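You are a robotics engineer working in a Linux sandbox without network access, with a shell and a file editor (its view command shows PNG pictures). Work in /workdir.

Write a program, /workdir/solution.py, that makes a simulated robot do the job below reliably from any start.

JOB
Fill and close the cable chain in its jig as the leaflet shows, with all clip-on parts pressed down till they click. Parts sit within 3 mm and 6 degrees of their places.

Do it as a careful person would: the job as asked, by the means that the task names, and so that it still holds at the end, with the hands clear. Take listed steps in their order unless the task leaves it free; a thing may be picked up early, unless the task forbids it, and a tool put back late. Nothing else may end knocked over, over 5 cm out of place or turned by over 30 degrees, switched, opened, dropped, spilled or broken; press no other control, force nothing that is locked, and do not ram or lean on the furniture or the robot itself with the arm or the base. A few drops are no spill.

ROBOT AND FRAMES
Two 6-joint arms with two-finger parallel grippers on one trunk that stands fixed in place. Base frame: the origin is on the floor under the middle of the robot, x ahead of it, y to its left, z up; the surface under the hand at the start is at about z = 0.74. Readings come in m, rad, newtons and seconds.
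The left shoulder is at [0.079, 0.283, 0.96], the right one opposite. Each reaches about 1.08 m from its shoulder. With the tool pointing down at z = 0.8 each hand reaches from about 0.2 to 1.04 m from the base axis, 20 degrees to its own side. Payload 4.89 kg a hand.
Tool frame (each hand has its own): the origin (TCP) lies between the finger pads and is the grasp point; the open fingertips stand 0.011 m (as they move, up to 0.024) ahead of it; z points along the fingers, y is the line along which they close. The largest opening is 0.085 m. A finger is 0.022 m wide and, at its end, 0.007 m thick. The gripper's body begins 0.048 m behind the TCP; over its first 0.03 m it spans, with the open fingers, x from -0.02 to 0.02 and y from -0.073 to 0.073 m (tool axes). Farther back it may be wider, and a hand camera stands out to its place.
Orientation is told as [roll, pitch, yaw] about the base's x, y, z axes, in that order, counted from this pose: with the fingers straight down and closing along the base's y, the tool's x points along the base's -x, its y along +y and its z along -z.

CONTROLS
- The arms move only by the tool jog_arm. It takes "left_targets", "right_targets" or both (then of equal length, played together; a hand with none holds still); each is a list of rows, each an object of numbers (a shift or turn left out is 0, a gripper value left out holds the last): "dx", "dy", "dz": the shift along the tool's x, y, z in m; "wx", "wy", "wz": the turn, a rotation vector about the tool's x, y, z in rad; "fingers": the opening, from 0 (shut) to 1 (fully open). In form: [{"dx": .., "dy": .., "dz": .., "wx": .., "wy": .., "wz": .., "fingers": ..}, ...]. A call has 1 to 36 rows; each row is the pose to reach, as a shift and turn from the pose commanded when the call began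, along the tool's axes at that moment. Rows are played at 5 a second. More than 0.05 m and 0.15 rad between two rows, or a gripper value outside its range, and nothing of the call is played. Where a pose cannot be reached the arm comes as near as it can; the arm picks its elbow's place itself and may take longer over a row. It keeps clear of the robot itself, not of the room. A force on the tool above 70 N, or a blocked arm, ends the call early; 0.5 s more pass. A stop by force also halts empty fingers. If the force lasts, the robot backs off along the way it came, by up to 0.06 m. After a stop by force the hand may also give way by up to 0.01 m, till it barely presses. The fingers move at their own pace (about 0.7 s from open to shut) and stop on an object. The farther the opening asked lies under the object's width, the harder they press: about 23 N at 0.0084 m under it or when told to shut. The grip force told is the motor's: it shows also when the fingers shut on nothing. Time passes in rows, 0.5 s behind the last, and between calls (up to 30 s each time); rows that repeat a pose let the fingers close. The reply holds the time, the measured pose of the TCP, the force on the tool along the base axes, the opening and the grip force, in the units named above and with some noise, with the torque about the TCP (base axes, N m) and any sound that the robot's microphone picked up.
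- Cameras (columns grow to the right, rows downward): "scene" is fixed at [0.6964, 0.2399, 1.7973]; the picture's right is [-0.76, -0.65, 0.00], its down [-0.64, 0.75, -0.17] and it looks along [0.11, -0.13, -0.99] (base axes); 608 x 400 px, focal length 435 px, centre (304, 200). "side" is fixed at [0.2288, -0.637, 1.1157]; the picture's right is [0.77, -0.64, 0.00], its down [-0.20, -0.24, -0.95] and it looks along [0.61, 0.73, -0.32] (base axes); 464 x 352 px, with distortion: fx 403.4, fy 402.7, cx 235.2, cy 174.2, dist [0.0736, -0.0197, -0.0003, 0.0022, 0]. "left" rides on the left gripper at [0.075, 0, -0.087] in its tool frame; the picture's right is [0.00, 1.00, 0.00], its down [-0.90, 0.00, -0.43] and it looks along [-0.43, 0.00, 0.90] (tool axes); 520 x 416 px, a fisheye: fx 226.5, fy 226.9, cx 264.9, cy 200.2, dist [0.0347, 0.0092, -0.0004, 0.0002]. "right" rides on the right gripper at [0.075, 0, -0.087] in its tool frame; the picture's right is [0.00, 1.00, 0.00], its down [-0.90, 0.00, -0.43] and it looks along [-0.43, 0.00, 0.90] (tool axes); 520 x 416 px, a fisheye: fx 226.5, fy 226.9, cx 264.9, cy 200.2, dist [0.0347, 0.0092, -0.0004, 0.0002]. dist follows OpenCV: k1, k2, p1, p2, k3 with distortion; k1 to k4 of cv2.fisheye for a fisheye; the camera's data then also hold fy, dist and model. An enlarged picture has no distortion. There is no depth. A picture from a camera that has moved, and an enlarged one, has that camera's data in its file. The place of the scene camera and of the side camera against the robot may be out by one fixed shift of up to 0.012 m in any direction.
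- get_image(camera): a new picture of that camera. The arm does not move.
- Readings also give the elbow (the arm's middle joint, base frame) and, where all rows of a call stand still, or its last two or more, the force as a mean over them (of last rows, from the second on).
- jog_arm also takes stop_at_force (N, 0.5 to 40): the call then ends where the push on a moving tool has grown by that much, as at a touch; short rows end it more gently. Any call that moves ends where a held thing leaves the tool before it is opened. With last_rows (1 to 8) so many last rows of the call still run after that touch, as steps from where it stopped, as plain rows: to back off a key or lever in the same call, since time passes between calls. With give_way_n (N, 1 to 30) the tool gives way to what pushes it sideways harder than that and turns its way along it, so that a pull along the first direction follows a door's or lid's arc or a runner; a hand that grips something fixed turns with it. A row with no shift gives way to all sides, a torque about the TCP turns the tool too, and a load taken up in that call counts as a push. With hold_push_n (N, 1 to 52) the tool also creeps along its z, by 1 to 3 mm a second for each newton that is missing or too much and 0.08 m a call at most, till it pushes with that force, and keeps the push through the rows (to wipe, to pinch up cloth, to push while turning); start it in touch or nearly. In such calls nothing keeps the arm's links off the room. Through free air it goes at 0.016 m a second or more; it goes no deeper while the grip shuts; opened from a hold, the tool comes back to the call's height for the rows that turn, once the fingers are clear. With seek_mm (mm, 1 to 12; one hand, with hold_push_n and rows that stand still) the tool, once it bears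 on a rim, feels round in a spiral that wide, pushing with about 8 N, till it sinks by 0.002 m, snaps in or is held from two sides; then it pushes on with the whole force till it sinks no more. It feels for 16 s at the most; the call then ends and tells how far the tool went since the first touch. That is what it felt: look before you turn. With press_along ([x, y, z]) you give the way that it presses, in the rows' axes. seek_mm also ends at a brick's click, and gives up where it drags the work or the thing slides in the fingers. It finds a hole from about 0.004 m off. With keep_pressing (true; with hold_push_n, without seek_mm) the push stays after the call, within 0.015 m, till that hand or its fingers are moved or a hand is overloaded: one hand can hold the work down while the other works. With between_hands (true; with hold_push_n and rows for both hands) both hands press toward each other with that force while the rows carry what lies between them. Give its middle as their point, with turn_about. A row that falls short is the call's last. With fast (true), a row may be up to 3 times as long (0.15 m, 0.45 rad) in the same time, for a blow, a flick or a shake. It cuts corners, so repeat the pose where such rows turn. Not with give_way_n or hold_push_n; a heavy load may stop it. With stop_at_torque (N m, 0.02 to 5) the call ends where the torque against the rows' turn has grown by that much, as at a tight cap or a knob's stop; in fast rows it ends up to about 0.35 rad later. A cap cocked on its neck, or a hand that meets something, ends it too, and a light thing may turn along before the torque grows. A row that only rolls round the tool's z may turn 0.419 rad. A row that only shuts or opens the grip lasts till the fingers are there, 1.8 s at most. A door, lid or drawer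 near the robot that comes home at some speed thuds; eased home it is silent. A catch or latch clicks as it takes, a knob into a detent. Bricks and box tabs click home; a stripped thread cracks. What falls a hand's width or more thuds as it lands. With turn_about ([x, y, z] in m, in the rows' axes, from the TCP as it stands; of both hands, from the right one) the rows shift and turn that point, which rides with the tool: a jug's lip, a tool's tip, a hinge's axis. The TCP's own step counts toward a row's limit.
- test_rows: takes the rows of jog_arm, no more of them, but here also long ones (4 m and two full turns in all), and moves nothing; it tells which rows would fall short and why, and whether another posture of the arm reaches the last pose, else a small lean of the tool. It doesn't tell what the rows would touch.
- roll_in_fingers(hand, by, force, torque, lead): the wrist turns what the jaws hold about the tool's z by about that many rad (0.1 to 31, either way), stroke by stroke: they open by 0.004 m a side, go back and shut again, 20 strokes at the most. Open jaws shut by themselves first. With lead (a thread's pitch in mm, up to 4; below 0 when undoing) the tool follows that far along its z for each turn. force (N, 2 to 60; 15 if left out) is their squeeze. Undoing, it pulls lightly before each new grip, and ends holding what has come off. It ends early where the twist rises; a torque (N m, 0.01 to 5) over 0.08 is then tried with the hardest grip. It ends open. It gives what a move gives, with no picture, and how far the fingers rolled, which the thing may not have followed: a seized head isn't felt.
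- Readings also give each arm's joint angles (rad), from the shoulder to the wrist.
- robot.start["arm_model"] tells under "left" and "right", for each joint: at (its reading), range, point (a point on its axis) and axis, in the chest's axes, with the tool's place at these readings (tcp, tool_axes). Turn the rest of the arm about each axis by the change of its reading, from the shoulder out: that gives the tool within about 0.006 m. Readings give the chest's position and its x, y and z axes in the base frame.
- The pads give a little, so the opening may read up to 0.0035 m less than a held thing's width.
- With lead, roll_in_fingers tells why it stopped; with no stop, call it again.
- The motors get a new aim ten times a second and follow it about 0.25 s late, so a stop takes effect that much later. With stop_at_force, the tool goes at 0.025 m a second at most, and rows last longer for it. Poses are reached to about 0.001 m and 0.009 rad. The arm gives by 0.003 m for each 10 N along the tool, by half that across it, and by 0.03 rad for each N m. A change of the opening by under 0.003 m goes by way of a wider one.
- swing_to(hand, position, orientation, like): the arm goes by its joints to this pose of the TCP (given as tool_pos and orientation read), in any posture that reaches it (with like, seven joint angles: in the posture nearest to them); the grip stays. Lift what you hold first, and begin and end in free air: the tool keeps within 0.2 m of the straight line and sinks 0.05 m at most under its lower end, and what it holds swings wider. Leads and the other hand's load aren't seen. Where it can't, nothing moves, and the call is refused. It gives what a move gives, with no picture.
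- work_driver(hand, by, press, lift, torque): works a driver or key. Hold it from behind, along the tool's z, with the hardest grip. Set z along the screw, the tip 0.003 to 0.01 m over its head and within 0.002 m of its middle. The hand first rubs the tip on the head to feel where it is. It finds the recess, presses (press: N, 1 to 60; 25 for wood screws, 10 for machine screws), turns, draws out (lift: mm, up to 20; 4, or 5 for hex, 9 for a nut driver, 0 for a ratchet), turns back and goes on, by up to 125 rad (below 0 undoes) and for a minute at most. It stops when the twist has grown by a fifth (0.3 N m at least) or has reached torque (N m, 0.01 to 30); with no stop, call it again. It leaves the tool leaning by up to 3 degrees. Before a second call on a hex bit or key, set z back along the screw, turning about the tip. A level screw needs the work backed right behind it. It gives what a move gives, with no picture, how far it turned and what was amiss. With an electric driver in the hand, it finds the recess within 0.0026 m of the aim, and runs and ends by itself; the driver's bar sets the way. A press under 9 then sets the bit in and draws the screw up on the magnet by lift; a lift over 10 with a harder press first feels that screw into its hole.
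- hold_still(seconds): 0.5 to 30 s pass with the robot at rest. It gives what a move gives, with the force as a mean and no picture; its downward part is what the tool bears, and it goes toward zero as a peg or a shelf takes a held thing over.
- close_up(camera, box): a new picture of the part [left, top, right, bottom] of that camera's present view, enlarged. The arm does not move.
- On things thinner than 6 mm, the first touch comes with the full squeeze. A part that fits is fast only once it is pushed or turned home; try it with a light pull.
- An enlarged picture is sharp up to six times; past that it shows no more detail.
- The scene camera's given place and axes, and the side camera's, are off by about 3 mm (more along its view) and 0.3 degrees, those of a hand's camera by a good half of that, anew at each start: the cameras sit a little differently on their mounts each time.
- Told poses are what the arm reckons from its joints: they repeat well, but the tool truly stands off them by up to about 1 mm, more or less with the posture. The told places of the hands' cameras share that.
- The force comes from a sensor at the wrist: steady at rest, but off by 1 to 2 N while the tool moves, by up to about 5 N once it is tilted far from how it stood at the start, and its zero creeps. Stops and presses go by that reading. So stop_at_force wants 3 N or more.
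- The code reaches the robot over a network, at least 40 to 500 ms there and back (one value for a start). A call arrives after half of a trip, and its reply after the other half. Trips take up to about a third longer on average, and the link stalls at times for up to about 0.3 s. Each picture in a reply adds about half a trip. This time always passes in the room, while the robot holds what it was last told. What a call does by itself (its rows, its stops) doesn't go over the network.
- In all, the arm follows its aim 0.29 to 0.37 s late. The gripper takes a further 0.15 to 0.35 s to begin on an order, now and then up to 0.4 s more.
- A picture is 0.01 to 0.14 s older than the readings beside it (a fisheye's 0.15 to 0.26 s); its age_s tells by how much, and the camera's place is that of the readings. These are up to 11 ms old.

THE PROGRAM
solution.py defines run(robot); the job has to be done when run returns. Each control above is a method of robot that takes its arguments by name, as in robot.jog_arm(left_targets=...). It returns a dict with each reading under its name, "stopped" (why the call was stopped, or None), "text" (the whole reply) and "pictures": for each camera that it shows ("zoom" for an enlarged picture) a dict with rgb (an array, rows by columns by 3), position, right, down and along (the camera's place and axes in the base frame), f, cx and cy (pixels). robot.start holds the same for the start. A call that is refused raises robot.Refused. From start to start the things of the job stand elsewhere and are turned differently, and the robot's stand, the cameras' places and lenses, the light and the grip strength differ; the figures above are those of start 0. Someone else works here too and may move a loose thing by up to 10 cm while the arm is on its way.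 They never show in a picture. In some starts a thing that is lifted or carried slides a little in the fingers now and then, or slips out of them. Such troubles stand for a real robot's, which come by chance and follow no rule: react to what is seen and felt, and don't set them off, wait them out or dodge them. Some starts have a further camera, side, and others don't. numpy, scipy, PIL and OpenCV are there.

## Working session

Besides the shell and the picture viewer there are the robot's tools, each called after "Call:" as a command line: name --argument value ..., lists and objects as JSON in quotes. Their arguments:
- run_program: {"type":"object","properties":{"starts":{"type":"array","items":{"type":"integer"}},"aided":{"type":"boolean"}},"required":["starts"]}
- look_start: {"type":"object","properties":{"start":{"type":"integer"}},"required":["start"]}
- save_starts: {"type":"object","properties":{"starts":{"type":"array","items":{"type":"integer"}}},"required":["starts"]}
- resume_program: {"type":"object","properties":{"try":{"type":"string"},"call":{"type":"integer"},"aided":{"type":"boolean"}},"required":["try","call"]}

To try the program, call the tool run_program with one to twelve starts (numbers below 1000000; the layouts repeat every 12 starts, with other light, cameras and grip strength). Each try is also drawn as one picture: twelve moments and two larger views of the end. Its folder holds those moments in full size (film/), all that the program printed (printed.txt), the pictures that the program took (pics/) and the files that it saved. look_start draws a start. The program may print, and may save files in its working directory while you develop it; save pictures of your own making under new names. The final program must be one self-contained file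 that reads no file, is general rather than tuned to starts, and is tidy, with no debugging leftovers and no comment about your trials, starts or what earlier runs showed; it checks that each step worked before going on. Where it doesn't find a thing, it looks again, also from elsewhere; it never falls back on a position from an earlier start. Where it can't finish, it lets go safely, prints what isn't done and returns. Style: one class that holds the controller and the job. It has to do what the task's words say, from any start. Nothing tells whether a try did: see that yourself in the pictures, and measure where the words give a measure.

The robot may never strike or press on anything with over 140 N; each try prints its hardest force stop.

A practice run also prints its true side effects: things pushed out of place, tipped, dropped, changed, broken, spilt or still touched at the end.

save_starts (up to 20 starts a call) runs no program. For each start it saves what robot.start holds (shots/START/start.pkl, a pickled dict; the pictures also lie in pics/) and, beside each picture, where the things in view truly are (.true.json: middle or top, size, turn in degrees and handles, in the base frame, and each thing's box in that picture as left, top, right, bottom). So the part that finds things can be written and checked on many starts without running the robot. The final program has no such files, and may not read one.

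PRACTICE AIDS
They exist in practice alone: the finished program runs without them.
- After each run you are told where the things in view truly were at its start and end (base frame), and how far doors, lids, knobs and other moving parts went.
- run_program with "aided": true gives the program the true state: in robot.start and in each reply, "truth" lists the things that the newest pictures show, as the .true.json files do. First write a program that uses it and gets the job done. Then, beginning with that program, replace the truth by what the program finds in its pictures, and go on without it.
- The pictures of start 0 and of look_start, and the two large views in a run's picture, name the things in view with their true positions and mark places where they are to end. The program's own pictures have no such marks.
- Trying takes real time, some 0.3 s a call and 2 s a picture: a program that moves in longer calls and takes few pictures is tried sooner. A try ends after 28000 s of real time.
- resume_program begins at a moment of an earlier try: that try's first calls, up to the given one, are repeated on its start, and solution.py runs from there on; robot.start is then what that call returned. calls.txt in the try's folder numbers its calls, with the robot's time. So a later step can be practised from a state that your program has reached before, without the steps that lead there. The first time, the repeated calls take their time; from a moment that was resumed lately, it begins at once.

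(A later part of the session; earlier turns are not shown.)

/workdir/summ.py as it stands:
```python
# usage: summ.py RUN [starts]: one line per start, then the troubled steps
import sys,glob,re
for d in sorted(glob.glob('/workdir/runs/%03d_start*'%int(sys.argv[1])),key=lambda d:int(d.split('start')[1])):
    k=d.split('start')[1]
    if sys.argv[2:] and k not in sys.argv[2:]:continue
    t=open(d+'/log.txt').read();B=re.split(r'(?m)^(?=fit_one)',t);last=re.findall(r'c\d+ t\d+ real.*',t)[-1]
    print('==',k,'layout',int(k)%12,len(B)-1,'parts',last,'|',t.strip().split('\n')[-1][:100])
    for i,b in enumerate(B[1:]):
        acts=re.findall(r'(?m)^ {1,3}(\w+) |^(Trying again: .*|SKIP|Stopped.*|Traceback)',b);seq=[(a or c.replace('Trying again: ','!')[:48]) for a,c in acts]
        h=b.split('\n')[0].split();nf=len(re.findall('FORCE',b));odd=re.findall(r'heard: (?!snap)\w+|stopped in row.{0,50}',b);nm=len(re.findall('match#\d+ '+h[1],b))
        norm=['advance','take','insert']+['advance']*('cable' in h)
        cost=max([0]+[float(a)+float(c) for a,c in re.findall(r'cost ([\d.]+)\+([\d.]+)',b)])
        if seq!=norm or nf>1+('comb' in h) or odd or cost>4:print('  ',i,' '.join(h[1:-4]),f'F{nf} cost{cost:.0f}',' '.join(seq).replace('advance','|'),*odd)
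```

Call:
run_program --starts '[1,2,3,5,6,8,9]' --aided true

```text
start 1: the program ran to its end; ended at 48 s after 21 calls; force stops 0; side effects: none; picture: runs/013_start1/film.png
truly, at the start (base frame, m): strain relief comb middle [0.876, 0.147, 0.766], turned -88.0 degrees; strain relief comb middle [0.878, 0.103, 0.766], turned -88.0 degrees; orange cable length middle [0.998, -0.113, 0.763], turned -90.0 degrees; green cable length middle [1.03, -0.113, 0.761], turned -90.0 degrees; grey cable length middle [1.062, -0.113, 0.762], turned -90.0 degrees; separator middle [0.677, 0.171, 0.768], turned -88.0 degrees; separator middle [0.68, 0.107, 0.768], turned -88.0 degrees; separator middle [0.717, 0.173, 0.768], turned -88.0 degrees; separator middle [0.72, 0.109, 0.768], turned -88.0 degrees; separator middle [0.757, 0.175, 0.768], turned -88.0 degrees; separator middle [0.76, 0.111, 0.768], turned -88.0 degrees; black end bracket middle [0.755, -0.116, 0.758], turned -6.0 degrees; blue end bracket middle [0.706, -0.241, 0.758], turned 69.0 degrees; crossbar middle [0.699, -0.417, 0.756], turned 169.0 degrees; crossbar middle [0.748, -0.45, 0.758], turned 0.0 degrees; crossbar middle [1.054, -0.367, 0.746], turned 31.0 degrees
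truly, at the end (base frame, m): strain relief comb middle [0.876, 0.147, 0.766], turned -88.0 degrees; strain relief comb middle [0.878, 0.103, 0.766], turned -88.0 degrees; orange cable length middle [0.998, -0.113, 0.763], turned -90.0 degrees; green cable length middle [1.03, -0.113, 0.761], turned -90.0 degrees; grey cable length middle [1.062, -0.113, 0.762], turned -90.0 degrees; separator middle [0.677, 0.171, 0.768], turned -88.0 degrees; separator middle [0.68, 0.107, 0.768], turned -88.0 degrees; separator middle [0.717, 0.173, 0.768], turned -88.0 degrees; separator middle [0.72, 0.109, 0.768], turned -88.0 degrees; separator middle [0.757, 0.175, 0.768], turned -88.0 degrees; separator middle [0.76, 0.111, 0.768], turned -88.0 degrees; black end bracket middle [0.755, -0.116, 0.758], turned -6.0 degrees; blue end bracket middle [0.706, -0.241, 0.758], turned 69.0 degrees; crossbar middle [0.699, -0.417, 0.756], turned 169.0 degrees; crossbar middle [0.748, -0.45, 0.758], turned 0.0 degrees; crossbar middle [1.054, -0.367, 0.746], turned 31.0 degrees

start 2: the program ran to its end; ended at 1249 s after 488 calls; force stops 0; side effects: none; picture: runs/013_start2/film.png
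truly, at the start (base frame, m): strain relief comb middle [0.889, 0.425, 0.766], turned -91.0 degrees; strain relief comb middle [0.889, 0.381, 0.766], turned -91.0 degrees; orange cable length middle [0.994, 0.138, 0.763], turned -87.0 degrees; green cable length middle [1.026, 0.14, 0.761], turned -87.0 degrees; grey cable length middle [1.058, 0.141, 0.762], turned -87.0 degrees; separator middle [0.692, 0.458, 0.768], turned -91.0 degrees; separator middle [0.691, 0.394, 0.768], turned -91.0 degrees; separator middle [0.732, 0.458, 0.768], turned -91.0 degrees; separator middle [0.731, 0.394, 0.768], turned -91.0 degrees; separator middle [0.772, 0.458, 0.768], turned -91.0 degrees; separator middle [0.771, 0.394, 0.768], turned -91.0 degrees; black end bracket middle [0.742, 0.187, 0.758], turned -148.0 degrees; blue end bracket middle [0.682, 0.027, 0.758], turned -123.0 degrees; crossbar middle [0.775, -0.073, 0.746], turned -165.0 degrees; crossbar middle [0.634, -0.184, 0.746], turned 1.0 degrees; crossbar middle [1.026, -0.175, 0.746], turned 45.0 degrees
truly, at the end (base frame, m): strain relief comb middle [0.87, 0.26, 0.77], turned -90.0 degrees; strain relief comb middle [0.871, -0.06, 0.77], turned -90.0 degrees; orange cable length middle [0.898, 0.1, 0.762], turned -90.0 degrees; green cable length middle [0.87, 0.1, 0.76], turned -90.0 degrees; grey cable length middle [0.843, 0.1, 0.761], turned -90.0 degrees; separator middle [0.857, 0.1, 0.766], turned 90.0 degrees; separator middle [0.883, 0.2, 0.766], turned 90.0 degrees; separator middle [0.857, 0.2, 0.766], turned 90.0 degrees; separator middle [0.857, 0.0, 0.766], turned 90.0 degrees; separator middle [0.883, 0.1, 0.766], turned 90.0 degrees; separator middle [0.883, 0.0, 0.766], turned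 -90.0 degrees; black end bracket middle [0.87, 0.254, 0.767], turned -90.0 degrees; blue end bracket middle [0.87, -0.054, 0.767], turned -89.0 degrees; crossbar middle [0.87, 0.1, 0.784], turned -90.0 degrees; crossbar middle [0.87, 0.15, 0.784], turned 90.0 degrees; crossbar middle [0.87, 0.2, 0.784], turned 90.0 degrees

start 3: the program ran to its end; ended at 1965 s after 932 calls; force stops 0; side effects: none; picture: runs/013_start3/film.png
truly, at the start (base frame, m): strain relief comb middle [0.906, 0.253, 0.766], turned -80.0 degrees; strain relief comb middle [0.914, 0.209, 0.766], turned -80.0 degrees; orange cable length middle [0.995, -0.143, 0.763], turned -93.0 degrees; green cable length middle [1.027, -0.144, 0.761], turned -93.0 degrees; grey cable length middle [1.059, -0.145, 0.762], turned -93.0 degrees; separator middle [0.706, 0.25, 0.768], turned -80.0 degrees; separator middle [0.717, 0.187, 0.768], turned -80.0 degrees; separator middle [0.745, 0.257, 0.768], turned -80.0 degrees; separator middle [0.756, 0.194, 0.768], turned -80.0 degrees; separator middle [0.785, 0.264, 0.768], turned -80.0 degrees; separator middle [0.796, 0.201, 0.768], turned -80.0 degrees; black end bracket middle [0.732, -0.045, 0.758], turned 71.0 degrees; blue end bracket middle [0.696, -0.199, 0.758], turned 122.0 degrees; crossbar middle [0.675, -0.316, 0.75], turned -33.0 degrees; crossbar middle [1.06, -0.411, 0.746], turned -63.0 degrees; crossbar middle [0.832, -0.54, 0.746], turned -60.0 degrees
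truly, at the end (base frame, m): strain relief comb middle [0.871, 0.06, 0.77], turned -90.0 degrees; strain relief comb middle [0.911, 0.21, 0.766], turned -79.0 degrees; orange cable length middle [0.899, -0.102, 0.76], turned -89.0 degrees; green cable length middle [0.871, -0.101, 0.758], turned -89.0 degrees; grey cable length middle [0.847, -0.101, 0.759], turned -90.0 degrees; separator middle [0.81, 0.119, 0.743], turned -90.0 degrees; separator middle [0.884, -0.201, 0.766], turned -90.0 degrees; separator middle [0.884, -0.001, 0.766], turned -90.0 degrees; separator middle [0.858, -0.201, 0.766], turned 90.0 degrees; separator middle [0.858, -0.001, 0.766], turned -90.0 degrees; separator middle [0.858, -0.101, 0.766], turned -90.0 degrees; black end bracket middle [0.871, 0.053, 0.767], turned -90.0 degrees; blue end bracket middle [0.871, -0.254, 0.767], turned -90.0 degrees; crossbar middle [0.871, -0.001, 0.784], turned -90.0 degrees; crossbar middle [0.871, -0.051, 0.784], turned -90.0 degrees; crossbar middle [0.871, -0.151, 0.784], turned -90.0 degrees
/workdir/harness.py:31: UserWarning: Gimbal lock detected. Setting third angle to zero since it is not possible to uniquely determine all angles.
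  s.note('match',item,views,known,r,dict(centre=centre,reach=reach,tumbled=tumbled),f'{time.process_time()-t:.0f}s');return r

start 5: the program ran to its end; ended at 1096 s after 464 calls; force stops 0; side effects: none; picture: runs/013_start5/film.png
truly, at the start (base frame, m): strain relief comb middle [0.91, 0.394, 0.766], turned -86.0 degrees; strain relief comb middle [0.913, 0.35, 0.766], turned -86.0 degrees; orange cable length middle [0.991, 0.093, 0.763], turned -96.0 degrees; green cable length middle [1.023, 0.09, 0.761], turned -96.0 degrees; grey cable length middle [1.055, 0.086, 0.762], turned -96.0 degrees; separator middle [0.711, 0.412, 0.768], turned -86.0 degrees; separator middle [0.715, 0.349, 0.768], turned -86.0 degrees; separator middle [0.751, 0.415, 0.768], turned -86.0 degrees; separator middle [0.755, 0.351, 0.768], turned -86.0 degrees; separator middle [0.79, 0.418, 0.768], turned -86.0 degrees; separator middle [0.795, 0.354, 0.768], turned -86.0 degrees; black end bracket middle [0.782, 0.529, 0.758], turned -122.0 degrees; blue end bracket middle [0.683, 0.116, 0.758], turned -64.0 degrees; crossbar middle [0.911, -0.142, 0.75], turned 96.0 degrees; crossbar middle [0.699, -0.03, 0.746], turned 174.0 degrees; crossbar middle [0.789, -0.112, 0.746], turned 80.0 degrees
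truly, at the end (base frame, m): strain relief comb middle [0.872, 0.261, 0.77], turned -90.0 degrees; strain relief comb middle [0.871, -0.06, 0.77], turned -90.0 degrees; orange cable length middle [0.899, 0.101, 0.762], turned -90.0 degrees; green cable length middle [0.871, 0.099, 0.76], turned -90.0 degrees; grey cable length middle [0.844, 0.1, 0.761], turned -90.0 degrees; separator middle [0.858, 0.2, 0.766], turned 90.0 degrees; separator middle [0.884, 0.0, 0.766], turned -90.0 degrees; separator middle [0.884, 0.1, 0.766], turned 90.0 degrees; separator middle [0.858, 0.0, 0.766], turned 90.0 degrees; separator middle [0.858, 0.1, 0.766], turned 90.0 degrees; separator middle [0.884, 0.2, 0.766], turned 90.0 degrees; black end bracket middle [0.871, 0.254, 0.767], turned -90.0 degrees; blue end bracket middle [0.871, -0.054, 0.767], turned -90.0 degrees; crossbar middle [0.871, 0.0, 0.784], turned 90.0 degrees; crossbar middle [0.871, 0.1, 0.784], turned -90.0 degrees; crossbar middle [0.871, 0.2, 0.784], turned 90.0 degrees

start 6: the program ran to its end; ended at 1751 s after 728 calls; force stops 0; side effects: none; picture: runs/013_start6/film.png
truly, at the start (base frame, m): strain relief comb middle [0.897, 0.242, 0.766], turned -63.0 degrees; strain relief comb middle [0.917, 0.203, 0.766], turned -63.0 degrees; orange cable length middle [0.992, -0.138, 0.763], turned -89.0 degrees; green cable length middle [1.024, -0.138, 0.761], turned -89.0 degrees; grey cable length middle [1.056, -0.137, 0.762], turned -89.0 degrees; separator middle [0.705, 0.182, 0.768], turned -63.0 degrees; separator middle [0.734, 0.125, 0.768], turned -63.0 degrees; separator middle [0.741, 0.2, 0.768], turned -63.0 degrees; separator middle [0.77, 0.143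, 0.768], turned -63.0 degrees; separator middle [0.777, 0.218, 0.768], turned -63.0 degrees; separator middle [0.806, 0.16, 0.768], turned -63.0 degrees; black end bracket middle [0.707, -0.002, 0.758], turned -45.0 degrees; blue end bracket middle [0.702, -0.136, 0.758], turned 138.0 degrees; crossbar middle [0.756, -0.498, 0.746], turned 108.0 degrees; crossbar middle [0.95, -0.364, 0.746], turned -154.0 degrees; crossbar middle [1.027, -0.436, 0.746], turned -54.0 degrees
truly, at the end (base frame, m):

start 8: the program ran to its end; ended at 1062 s after 482 calls; force stops 0; side effects: none; picture: runs/013_start8/film.png
truly, at the start (base frame, m): strain relief comb middle [0.883, 0.143, 0.766], turned -79.0 degrees; strain relief comb middle [0.891, 0.1, 0.766], turned -79.0 degrees; orange cable length middle [0.996, -0.038, 0.762], turned 93.0 degrees; green cable length middle [1.029, -0.144, 0.761], turned -90.0 degrees; grey cable length middle [1.061, -0.144, 0.762], turned -90.0 degrees; separator middle [0.682, 0.138, 0.768], turned -79.0 degrees; separator middle [0.694, 0.076, 0.768], turned -79.0 degrees; separator middle [0.721, 0.146, 0.768], turned -79.0 degrees; separator middle [0.733, 0.083, 0.768], turned -79.0 degrees; separator middle [0.761, 0.153, 0.768], turned -79.0 degrees; separator middle [0.772, 0.09, 0.768], turned -79.0 degrees; black end bracket middle [0.676, -0.159, 0.758], turned -164.0 degrees; blue end bracket middle [0.653, -0.293, 0.758], turned -173.0 degrees; crossbar middle [0.658, -0.572, 0.746], turned 71.0 degrees; crossbar middle [0.844, -0.546, 0.746], turned -101.0 degrees; crossbar middle [0.931, -0.47, 0.755], turned -63.0 degrees
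truly, at the end (base frame, m): strain relief comb middle [0.869, 0.01, 0.77], turned -90.0 degrees; strain relief comb middle [0.871, -0.311, 0.77], turned -89.0 degrees; orange cable length middle [0.897, -0.14, 0.762], turned 90.0 degrees; green cable length middle [0.87, -0.151, 0.76], turned -90.0 degrees; grey cable length middle [0.843, -0.151, 0.761], turned -90.0 degrees; separator middle [0.883, -0.15, 0.766], turned -89.0 degrees; separator middle [0.882, -0.05, 0.766], turned -90.0 degrees; separator middle [0.857, -0.15, 0.766], turned -90.0 degrees; separator middle [0.883, -0.25, 0.766], turned -90.0 degrees; separator middle [0.856, -0.05, 0.766], turned -90.0 degrees; separator middle [0.857, -0.25, 0.766], turned -89.0 degrees; black end bracket middle [0.869, 0.003, 0.767], turned -90.0 degrees; blue end bracket middle [0.871, -0.304, 0.767], turned -89.0 degrees; crossbar middle [0.87, -0.2, 0.784], turned 90.0 degrees; crossbar middle [0.87, -0.1, 0.784], turned -90.0 degrees; crossbar middle [0.87, -0.25, 0.784], turned -90.0 degrees

start 9: the program ran to its end; ended at 1058 s after 494 calls; force stops 0; side effects: none; picture: runs/013_start9/film.png
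truly, at the start (base frame, m): strain relief comb middle [0.954, 0.218, 0.766], turned -112.0 degrees; strain relief comb middle [0.937, 0.177, 0.766], turned -112.0 degrees; orange cable length middle [0.971, -0.105, 0.763], turned -86.0 degrees; green cable length middle [1.002, -0.102, 0.761], turned -86.0 degrees; grey cable length middle [1.034, -0.1, 0.762], turned -86.0 degrees; separator middle [0.782, 0.322, 0.768], turned -112.0 degrees; separator middle [0.758, 0.263, 0.768], turned -112.0 degrees; separator middle [0.819, 0.307, 0.768], turned -112.0 degrees; separator middle [0.795, 0.248, 0.768], turned -112.0 degrees; separator middle [0.856, 0.292, 0.768], turned -112.0 degrees; separator middle [0.832, 0.233, 0.768], turned -112.0 degrees; black end bracket middle [0.697, -0.064, 0.758], turned -176.0 degrees; blue end bracket middle [0.713, -0.276, 0.758], turned 115.0 degrees; crossbar middle [0.925, -0.323, 0.746], turned 96.0 degrees; crossbar middle [0.725, -0.552, 0.746], turned 160.0 degrees; crossbar middle [0.716, -0.171, 0.746], turned -125.0 degrees
truly, at the end (base frame, m): strain relief comb middle [0.869, 0.06, 0.77], turned -89.0 degrees; strain relief comb middle [0.87, -0.261, 0.77], turned -90.0 degrees; orange cable length middle [0.894, -0.1, 0.762], turned -90.0 degrees; green cable length middle [0.869, -0.101, 0.76], turned 90.0 degrees; grey cable length middle [0.843, -0.101, 0.761], turned -90.0 degrees; separator middle [0.857, -0.2, 0.766], turned 90.0 degrees; separator middle [0.882, 0.0, 0.766], turned -92.0 degrees; separator middle [0.882, -0.1, 0.766], turned -90.0 degrees; separator middle [0.856, -0.1, 0.766], turned 90.0 degrees; separator middle [0.711, 0.04, 0.757], turned 69.0 degrees; black end bracket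 middle [0.869, 0.053, 0.767], turned -90.0 degrees; blue end bracket middle [0.87, -0.254, 0.767], turned -90.0 degrees; crossbar middle [0.869, -0.1, 0.784], turned 90.0 degrees; crossbar middle [0.87, -0.15, 0.784], turned -90.0 degrees; crossbar middle [0.869, 0.0, 0.784], turned -90.0 degrees; crossbar middle [0.87, -0.2, 0.784], turned 90.0 degrees
```

```bash
cd /workdir; python summ.py 13 2>/dev/null
```

```text
== 1 layout 1 0 parts c0 t0 real0 cpu0 MB116 | Stopped: the chain does not look as the leaflet shows it. Not fitted: separator, separator, separato
== 2 layout 2 19 parts c469 t1197 real1257 cpu75 MB306 | The chain is filled and closed.
   14 crossbar c333 F10 cost0 | take insert !the crossbar does not go into its seat. set_down | take insert
   17 crossbar c438 F3 cost1 | take insert
== 3 layout 3 19 parts c902 t1886 real2232 cpu470 MB362 | The chain is filled and closed.
   2 separator c72 F0 cost0 | take insert !the separator slipped out of the fingers. | !no hand can get a hold of the separator. | !no hand can get a hold of the separator. | !no hand can get a hold of the separator. | !no hand can get a hold of the separator. SKIP heard: thud stopped in row 21 (right hand): the held thing left the tool; th
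   3 separator c106 F3 cost1 | take insert !the separator does not lie in the fingers as it set_down | take insert |
   4 separator c159 F1 cost0 | take insert |
   5 separator c185 F1 cost0 | take insert |
   7 blue bracket c229 F6 cost1 | take insert |
   8 comb c278 F4 cost0 | take insert
   9 comb c309 F0 cost3 | take insert !the comb slipped out of the fingers. | survey survey survey !the comb is nowhere to be seen. | survey survey survey !the comb is nowhere to be seen. | survey survey survey !the comb is nowhere to be seen. | survey survey survey !the comb is nowhere to be seen. SKIP stopped in row 10 (right hand): the held thing left the tool; th
   10 orange cable c601 F1 cost0 | take insert | !no hand can get a hold of the orange cable. |
   12 grey cable c686 F0 cost2 | take insert | push_along | !no hand can get a hold of the grey cable. | push_along |
   15 crossbar c830 F3 cost2 | take insert
   17 crossbar c874 F3 cost1 | take insert
   18 marker c902 F2 cost3 | take insert |
== 5 layout 5 19 parts c445 t1049 real1246 cpu81 MB291 | The chain is filled and closed.
   12 grey cable c279 F0 cost3 | take !the fingers did not close on the grey cable as  | take !the fingers did not close on the grey cable as  | take !the fingers did not close on the grey cable as  | take insert |
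   17 crossbar c417 F3 cost1 | take insert
== 6 layout 6 16 parts c651 t1554 real1507 cpu97 MB292 | ABORT
   0 separator c39 F2 cost0 | take insert !the separator does not lie in the fingers as it set_down | take insert
   1 separator c83 F2 cost0 | take insert !the separator does not lie in the fingers as it set_down | take insert
   3 separator c151 F3 cost0 | take insert !the separator does not lie in the fingers as it set_down | take insert !the separator does not lie in the fingers as it set_down | take insert !the separator does not lie in the fingers as it set_down | take insert
   4 separator c244 F5 cost0 | take insert !the separator does not lie in the fingers as it set_down | take insert !the separator does not lie in the fingers as it set_down | take insert !the separator does not lie in the fingers as it set_down | take insert !the separator does not lie in the fingers as it set_down | take insert !the separator does not lie in the fingers as it set_down SKIP
   5 separator c345 F6 cost0 | take insert !the separator does not lie in the fingers as it set_down | take insert
   9 comb c473 F2 cost2 | take insert |
   12 grey cable c556 F0 cost1 | take !the fingers did not close on the grey cable as  | take !the fingers did not close on the grey cable as  | take !the fingers did not close on the grey cable as  | take !the fingers did not close on the grey cable as  | take !the fingers did not close on the grey cable as  SKIP stopped in row 2 (right hand): the held thing left the tool; the
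   13 crossbar c612 F2 cost0 | take insert
   15 crossbar c651 F5 cost3 | take set_down | take !the crossbar is no longer where it was. | take set_down | take set_down | take set_down SKIP
== 8 layout 8 19 parts c463 t1016 real1233 cpu82 MB312 | The chain is filled and closed.
   7 blue bracket c200 F2 cost1 | clear_away take set_down | take insert
   9 comb c266 F3 cost1 | take insert
== 9 layout 9 19 parts c472 t1010 real1264 cpu90 MB292 | The chain is filled and closed.
   1 separator c54 F1 cost1 | take insert !the separator slipped out of the fingers. | press_home | stopped in row 1 (left hand): the held thing left the tool; the 
   4 separator c120 F2 cost1 | take insert !the separator does not lie in the fingers as it set_down | take insert
   5 separator c162 F1 cost4 | take !the separator slipped out of the fingers. | take !the fingers did not close on the separator as t | !no hand can get a hold of the separator. | !no hand can get a hold of the separator. | take set_down SKIP stopped in row 1 (right hand): the held thing left the tool; the
   8 comb c253 F3 cost0 | take insert
```

```bash
cd /workdir && cat > blk.py <<'EOF'
# usage: blk.py RUN:START partno [maxlines [skip]]
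import sys,re
r,k=sys.argv[1].split(':');t=open('/workdir/runs/%03d_start%s/log.txt'%(int(r),k)).read()
L=re.split(r'(?m)^(?=fit_one)',t)[int(sys.argv[2])+1].split('\n');a=int(sys.argv[4]) if sys.argv[4:] else 0
print('\n'.join(re.sub(r" \{'stop_at_force': ([\d.]+)\}",r' <\1',x.strip()).replace('-0.0','0').replace(' 0.0',' 0')[:175] for x in L[a:a+(int(sys.argv[3]) if sys.argv[3:] else 30)]))
EOF
python blk.py 13:1 -1; python blk.py 13:6 -1 5; python blk.py 13:6 0 22
```

```text
find_chain c0 t0 real0 cpu0 MB116
survey  c0 t0 real0 cpu0 MB116
match#1 chain q0.93 m1627 [878.8 -152.8 748.0][0 0 90.1] 0s
match#2 chain q0.20 m1927 [868.8 -151.7 748.0][0 0 90.1] 1s
Stopped: the chain does not look as the leaflet shows it. Not fitted: separator, separator, separator, separator, separator, separator, black bracket, blue bracket, comb, comb

find_chain c0 t0 real0 cpu0 MB116
survey  c0 t0 real0 cpu0 MB116
match#1 chain q0.96 m1633 [866.1 -101.6 748.0][0 0 90.0] 0s
match#2 chain q0.58 m3160 [869.2 -100.9 748.0][0 0 90.0] 1s
chain [870.2 -100.3 748.2][0.0 0 -90.0] [-0.7 0.3 1.0][-0.1 -0.1 -0.1] [0.3 0.7 -2.3][0.2 0 0]
fit_one separator  c39 t49 real110 cpu18 MB196
advance separator  c39
refit#20 tray q0.57 m2729 [816.5 201.0 740.0][0 0 26.7] moved [-0.2 0.2 0][0 0 0]
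match#21 separator q0.87 m99 [805.5 160.1 749.8][-0.1 -0.2 116.6] 0s ERR [-0.5 0 -0.7] yaw -63.0 tilt 0
match#22 separator q0.86 m89 [769.6 142.0 749.8][0.0 -0.3 117.0] 0s ERR [-0.3 -1.1 -0.7] yaw -63.0 tilt 0
match#23 separator q0.86 m89 [740.8 199.3 749.7][-0.4 -0.4 117.2] 0s ERR [-0.3 -0.8 -0.8] yaw -63.0 tilt 0
match#24 separator q0.87 m100 [776.6 217.4 749.5][-0.1 -0.1 116.7] 1s ERR [-0.4 -0.6 -1.0] yaw -63.0 tilt 0
take separator left cost 0+0.0 w3.2/15.2 tilt 0 tip[-0.5 0 24.0] c43
refit#25 separator q0.87 m46 [777.2 217.6 749.5][0.1 0.1 -63.3] moved [0.6 0.2 0][0.0 0 -0.1] ERR [0.2 -0.4 -1.0] yaw -63.0 tilt 0
shut w3.2 F[0.0 -0.1 -0.7]
insert separator left cost 0.3+0.0 w3.2/8.2 tilt 0 tip[-0.5 0 24.0]  c50
refit#26 separator q0.20 m-11 [857.7 2.2 762.0][0.8 3.2 -89.7] moved [1.6 -0.2 -0.7][-0.7 3.0 -0.1] ERR [0.4 1.3 -0.6] yaw -90.0 tilt 0
refit#27 separator q0.15 m-44 [857.2 21.9 751.1][0.8 28.7 -89.1] moved [-0.4 -0.3 -0.3][0.1 -0.3 -0.5] ERR [0.1 13.5 -13.5] yaw -90.0 tilt 0
refit#28 separator q0.15 m-44 [857.2 22.3 751.7][0.8 31.1 -89.1] moved [-1.3 -0.3 -0.5][0.1 -0.7 -0.5] ERR [0.1 13.3 -13.3] yaw -90.0 tilt 0
refit#29 separator q0.12 m-46 [857.4 22.5 749.7][1.0 21.7 -89.2] moved [1.4 -0.2 0.3][-0.1 -1.5 -0.4] ERR [0.2 16.0 -14.1] yaw -90.0 tilt 0
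Trying again: the separator does not lie in the fingers as it should.
set_down separator  c54
refit#30 separator q0.89 m26 [749.4 -40.6 820.9][-1.0 -0.2 -89.6] moved [-0.1 0.1 -0.1][0.8 0.1 -0.2] ERR [0.7 -0.5 -0.6] yaw -90.0 tilt 1
c57 left [750.0 -38.6 787.0][0.8 0.2 -90.3] F[0.4 0 0.6] w3.2 <3.5 FORCE
advance separator  c59
match#31 black bracket q0.82 m647 [707.0 -1.8 740.3][0.4 -0.3 134.7] 1s ERR [0.1 0.2 0.6] yaw -45.0 tilt 0
match#32 separator q0.85 m99 [750.3 -39.9 739.4][0.3 0.2 89.8] 1s ERR [0.4 0.2 -0.1] yaw -90.0 tilt 0
```

```bash
cd /workdir && python look.py 13:1 2a 13:6 26k 30a $(python blk.py 13:6 4 60 | grep -A2 '^insert' | grep -o 'refit#[0-9]*' | sed 's/refit#//;s/$/a/' | head -3); python blk.py 13:6 4 16; for s in 2 3 5 8 9; do python blk.py 13:$s -1 5 | tail -2; done
```

```text
fit_one separator  c244 t573 real804 cpu40 MB196
advance separator  c244
refit#143 tray q0.53 m3164 [816.4 201.9 740.0][0 0 26.9] moved [-0.4 0.3 0][0 0 0]
match#144 separator q0.85 m99 [770.0 142.5 750.0][-0.4 0 116.8] 0s ERR [-0.1 -0.6 -0.5] yaw -63.0 tilt 0
take separator left cost 0+0.0 w3.2/15.2 tilt 0 tip[-0.5 0 24.0] c248
refit#145 separator q0.92 m55 [770.0 142.6 750.0][0.4 0 -63.3] moved [0.0 0.1 0][0.0 0 -0.1] ERR [-0.1 -0.5 -0.5] yaw -63.0 tilt 0
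shut w3.2 F[-0.6 0.3 0]
insert separator left cost 0.3+0.0 w3.2/8.2 tilt 0 tip[-0.5 0 24.0]  c256
refit#146 separator q0.28 m-6 [856.9 1.8 760.9][-0.5 2.9 -89.2] moved [1.2 0.2 -0.5][0.5 2.7 -0.4] ERR [0.0 1.9 0.4] yaw -90.0 tilt 0
refit#147 separator q0.20 m-38 [856.5 22.4 750.6][0.2 28.3 -88.9] moved [-0.1 -0.4 -0.1][-0.4 -0.4 0] ERR [-0.4 15.1 -12.0] yaw -90.0 tilt 0
refit#148 separator q0.19 m-40 [856.5 21.8 749.5][0.1 23.2 -89.0] moved [0.7 -0.4 0.3][-0.4 0.3 0] ERR [-0.4 15.9 -12.4] yaw -90.0 tilt 0
refit#149 separator q0.24 m-32 [856.5 20.9 750.6][0.2 32.9 -88.9] moved [-1.4 -0.4 -0.8][-0.3 1.3 0] ERR [-0.4 12.4 -12.7] yaw -90.0 tilt 0
Trying again: the separator does not lie in the fingers as it should.
set_down separator  c260
refit#150 separator q0.83 m21 [749.3 -39.5 820.3][0.0 0.1 -89.5] moved [-0.2 -0.1 0][0 -0.1 -0.1] ERR [0.3 0.5 -0.2] yaw -90.0 tilt 0
c263 left [750.4 -40.8 787.1][-0.1 -0.3 -89.7] F[-0.4 0.1 -0.1] w3.2 <3.5 FORCE
match#2 chain q0.52 m2424 [869.0 97.9 748.0][0 0 90.2] 1s
chain [870.1 99.7 748.1][0.0 0 -90.0] [0.8 1.2 1.5][-0.1 0 0] [0.6 1.1 -4.0][0.1 -0.1 0]
match#2 chain q0.59 m2927 [871.1 -100.2 748.0][0 0 89.9] 1s
chain [869.7 -100.1 749.0][0.0 0 -90.1] [1.6 -0.5 2.7][0.1 -0.1 -0.1] [1.3 -2.5 -0.7][-0.6 -0.4 -0.3]
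match#2 chain q0.79 m4335 [869.7 99.8 748.0][0 0 90.0] 1s
chain [870.0 100.1 748.2][0.0 0 -90.1] [0.9 1.6 -2.2][0.0 0 -0.1] [-0.1 0.5 -1.6][0.2 -0.1 0]
match#2 chain q0.55 m2859 [867.2 -150.7 748.0][0 0 89.9] 1s
chain [869.7 -150.6 748.2][0.0 0 -90.0] [-1.7 2.1 -1.0][-0.1 -0.1 -0.1] [1.3 -0.3 0.9][0 0 0]
match#2 chain q0.66 m3748 [871.7 -100.1 748.0][0 0 89.9] 1s
chain [870.6 -101.0 748.5][0.0 0 -90.1] [0.6 -0.4 -3.7][0.1 -0.1 -0.1] [-0.1 1.1 -0.7][0.0 -0.1 -0.1]
```

View /workdir/pics/a.png

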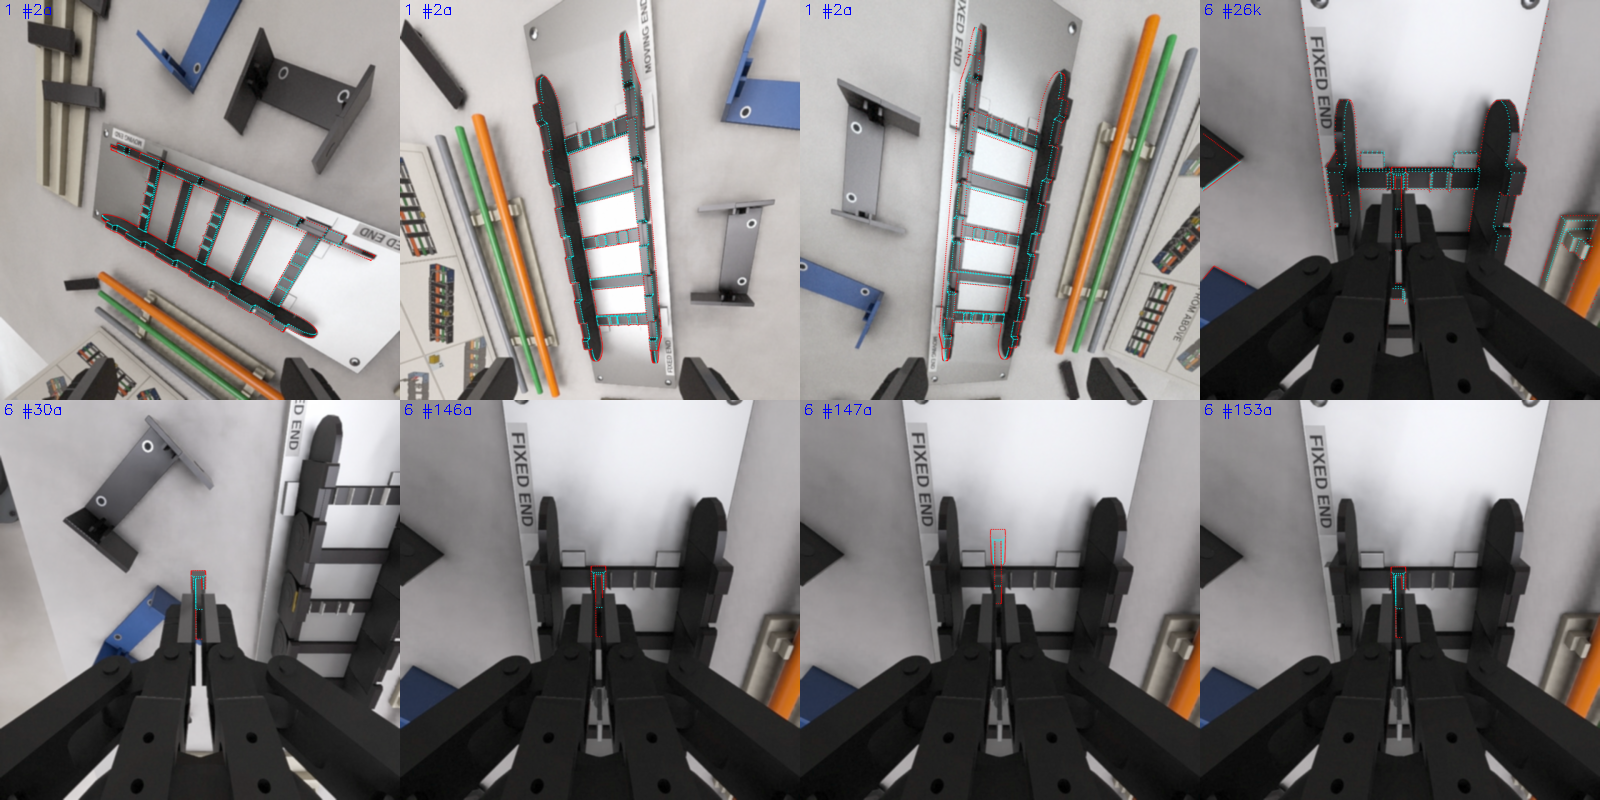

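```bash
cd /workdir && python blk.py 13:2 14 26; echo; python blk.py 13:8 10 30 8; echo; python blk.py 13:5 12 7;  python blk.py 13:6 12 7
```

```text
fit_one crossbar  c333 t857 real1013 cpu59 MB306
advance crossbar  c333
refit#140 bar rack q0.73 m1119 [799.4 -201.0 740.0][0.0 0 179.7] moved [-0.4 -0.8 0][0 0 -0.3]
match#141 crossbar q0.77 m401 [635.2 -183.7 740.4][-0.4 -3.4 1.1] 1s ERR [0.8 0.3 0.5] yaw 1.0 tilt 0
take crossbar left cost 0+0.1 w19.8/31.8 tilt 3 tip[0.0 0 5.1] c337
refit#142 crossbar q0.91 m187 [634.3 -183.5 740.4][0.3 3.4 -178.8] moved [-0.9 0.2 0][0.1 0 0.1] ERR [-0.1 0.5 0.4] yaw 1.0 tilt 0
shut w20.0 F[-0.3 0.7 0.4]
insert crossbar left cost 0+0.1 w19.8/24.8 tilt 0 tip[0.0 0 5.1]  c345
refit#143 crossbar q0.79 m149 [870.4 149.4 792.6][-1.3 -0.4 -89.8] moved [-0.2 0 0.3][0.2 1.0 0] ERR [-0.5 -0.6 -0.3] yaw 90.0 tilt 4
refit#144 chain q0.83 m317 [870.5 99.4 748.0][0.1 0.2 -89.9] moved [0.4 -0.4 -0.2][0.2 -0.1 0.1]
c349 left [869.5 149.5 808.5][0.7 -1.4 0.1] F[-0.2 -0.3 1.9] w20.0 <5 FORCE
refit#145 crossbar q0.79 m149 [870.1 149.7 792.7][0.1 0 -89.8] moved [-0.1 0 0.1][0.3 1.1 0] ERR [0.1 -0.3 -0.2] yaw 90.0 tilt 3
refit#146 chain q0.77 m289 [870.5 99.8 747.8][0.1 0.2 -89.8] moved [0.4 0 -0.3][0.2 -0.1 0.2]
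c352 left [870.3 149.6 808.6][0.2 -1.2 0.2] F[-0.3 0 2.0] w20.0 <5 FORCE
refit#147 crossbar q0.77 m145 [871.3 149.6 792.8][-0.1 0.5 -90.2] moved [0.1 0 0][0.2 1.1 0] ERR [-0.7 -0.4 -0.2] yaw 90.0 tilt 3
refit#148 chain q0.77 m289 [870.8 99.7 747.9][0.2 0.2 -89.9] moved [0.7 -0.1 -0.3][0.2 -0.1 0.1]
c355 left [869.5 149.4 808.5][0.5 -1.5 0.2] F[0.4 0.2 1.7] w20.0 <5 FORCE
refit#149 crossbar q0.77 m143 [869.8 149.3 792.3][-0.4 -0.1 -89.7] moved [-0.1 0 0][0.2 1.2 0] ERR [-0.1 0.3 0.4] yaw 90.0 tilt 3
refit#150 chain q0.79 m307 [870.8 99.6 747.9][0.1 0.1 -89.9] moved [0.7 -0.2 -0.3][0.1 -0.1 0.1]
c358 left [870.0 149.0 808.4][0.6 -1.4 -0.2] F[-0.3 0.8 2.1] w20.0 <5 FORCE
refit#151 crossbar q0.80 m153 [870.2 148.4 792.6][0.1 0.3 -90.1] moved [0 0 0][0.2 1.2 0] ERR [0.2 0.4 -0.3] yaw 90.0 tilt 3
refit#152 chain q0.77 m293 [870.7 99.7 747.8][0.2 0.2 -89.9] moved [0.6 -0.1 -0.3][0.2 -0.1 0.1]
refit#153 crossbar q0.79 m151 [870.8 149.7 791.0][0.1 -0.1 -89.7] moved [-0.1 0 0.1][0.3 1.1 0] ERR [-0.2 -0.3 0] yaw 90.0 tilt 4
refit#154 chain q0.77 m299 [870.7 99.6 748.0][0.2 0.2 -90.0] moved [0.6 -0.2 -0.2][0.2 -0.2 0]
c363 left [869.7 149.9 808.5][0.3 -1.6 0] F[0.2 -0.5 1.8] w20.0 <5 FORCE
refit#155 crossbar q0.79 m147 [870.6 151.2 793.3][-0.2 0.3 -90.0] moved [-0.1 0 0][0.2 1.2 0] ERR [-0.4 0.2 0.3] yaw 90.0 tilt 3

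refit#144 orange cable q1.00 m242 [996.7 -49.3 762.8][27.5 -4.9 -87.2] moved [0.1 0 0][0.0 0 0.1] ERR [0.7 -11.3 0.8] yaw 93.0 tilt 5
shut w13.7 F[0.9 0.3 0.3]
insert orange cable right cost 0.1+0.6 w14.0/19.0 tilt 0 tip[30.4 0 -5.0]  c303
refit#145 orange cable q0.97 m242 [895.6 -151.2 806.9][0.2 -0.4 -90.1] moved [0 -0.1 -0.5][0.0 0.4 0] ERR [-0.4 -11.2 0.9] yaw 90.0 tilt 27
refit#146 chain q0.92 m554 [869.6 -150.4 748.7][-0.2 -0.2 -89.6] moved [0 0.2 0.4][-0.2 0.2 0.4]
refit#147 orange cable q0.96 m240 [895.4 -149.9 804.9][-0.1 -0.2 -89.7] moved [0 -0.1 -0.3][0.0 0.4 0] ERR [0.4 -10.9 -0.1] yaw 90.0 tilt 28
refit#148 chain q0.92 m553 [869.7 -150.5 748.5][-0.2 -0.2 -89.7] moved [0.1 0.1 0.3][-0.2 0.2 0.3]
ended at [0.1 0.4 35.5][-0.1 -0.2 0.4] clicked False
advance orange cable  c311
refit#149 chain q0.74 m321 [869.7 -150.6 748.3][0.4 -0.1 -89.8] moved [-0.1 0 0.1][-0.1 -0.4 0.3]
refit#150 orange cable q0.77 m453 [895.9 -150.4 762.3][0.7 0 -89.6] moved [0.2 0.2 0.5][0 -0.7 0.4] ERR [-0.1 -10.4 0.3] yaw 90.0 tilt 23
MISFIT orange cable [-0.1 0.2 0.3] 0.2


fit_one grey cable  c279 t654 real950 cpu50 MB288
advance grey cable  c279
refit#117 cable rack q0.58 m1460 [1022.7 89.9 740.0][0 0 83.6] moved [0.0 0 0][0 0 -0.1]
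match#118 grey cable q0.61 m460 [1045.3 85.0 765.3][-4.3 -1.5 86.9] 1s ERR [-9.7 -1.0 3.3] yaw -96.0 tilt 0
take grey cable left cost 1.4+0.0 w12.0/24.0 tilt 37 tip[-0.5 0 -5.0] c283
refit#119 grey cable q0.67 m104 [1045.6 84.9 765.3][36.7 1.5 -93.4] moved [0.3 0 0][0.0 0 -0.2] ERR [-9.4 -1.1 3.3] yaw -96.0 tilt 0
shut w0.0 F[-4.8 1.6 4.4]
fit_one grey cable  c556 t1323 real1362 cpu85 MB289
advance grey cable  c556
refit#299 cable rack q0.63 m1435 [1023.4 -138.6 740.0][0.0 0 90.6] moved [-0.3 -0.4 0][0.0 0 -0.2]
match#300 grey cable q0.56 m417 [1045.0 -136.0 765.9][3.7 1.8 87.0] 1s ERR [-11.0 1.0 3.9] yaw -89.0 tilt 0
take grey cable right cost 1.0+0.0 w12.0/24.0 tilt 37 tip[-0.5 0 -5.0] c560
refit#301 grey cable q0.45 m46 [1044.7 -136.0 765.9][-36.7 1.8 87.2] moved [-0.4 0 0][0 0 0.2] ERR [-11.3 1.0 3.9] yaw -89.0 tilt 0
shut w0.0 F[-1.1 -1.8 0.4]
```

```bash
cd /workdir; python blk.py 13:8 10 8; python look.py 13:2 141 143a 13:8 143a 145a 13:5 118a 13:8 150a
```

```text
fit_one orange cable  c292 t631 real939 cpu49 MB240
advance orange cable  c292
refit#139 tray q0.65 m1162 [792.9 126.4 740.0][0 0 10.3] moved [-1.5 -0.2 0][0 0 -0.2]
refit#140 cable rack q0.59 m-360 [1028.9 -143.7 740.0][0.0 0 90.7] moved [-0.3 0.8 0][0.0 0 -0.1]
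refit#141 green cable q0.49 m268 [1029.1 -145.5 761.0][0.0 0 90.5] moved [-0.1 -2.1 0][0 0 -0.1] ERR [0.1 -1.5 0] yaw -90.0 tilt 0
refit#142 grey cable q0.67 m460 [1061.1 -145.1 762.0][0 0 90.5] moved [0 -2.1 0][0 0 0] ERR [0.1 -1.1 0] yaw -90.0 tilt 0
match#143 orange cable q0.87 m825 [996.7 -49.3 762.8][-4.9 4.9 92.7] 1s ERR [0.7 -11.3 0.8] yaw 93.0 tilt 5
take orange cable right cost 0.7+0.6 w14.0/26.0 tilt 28 tip[30.4 0 -5.0] c296
```

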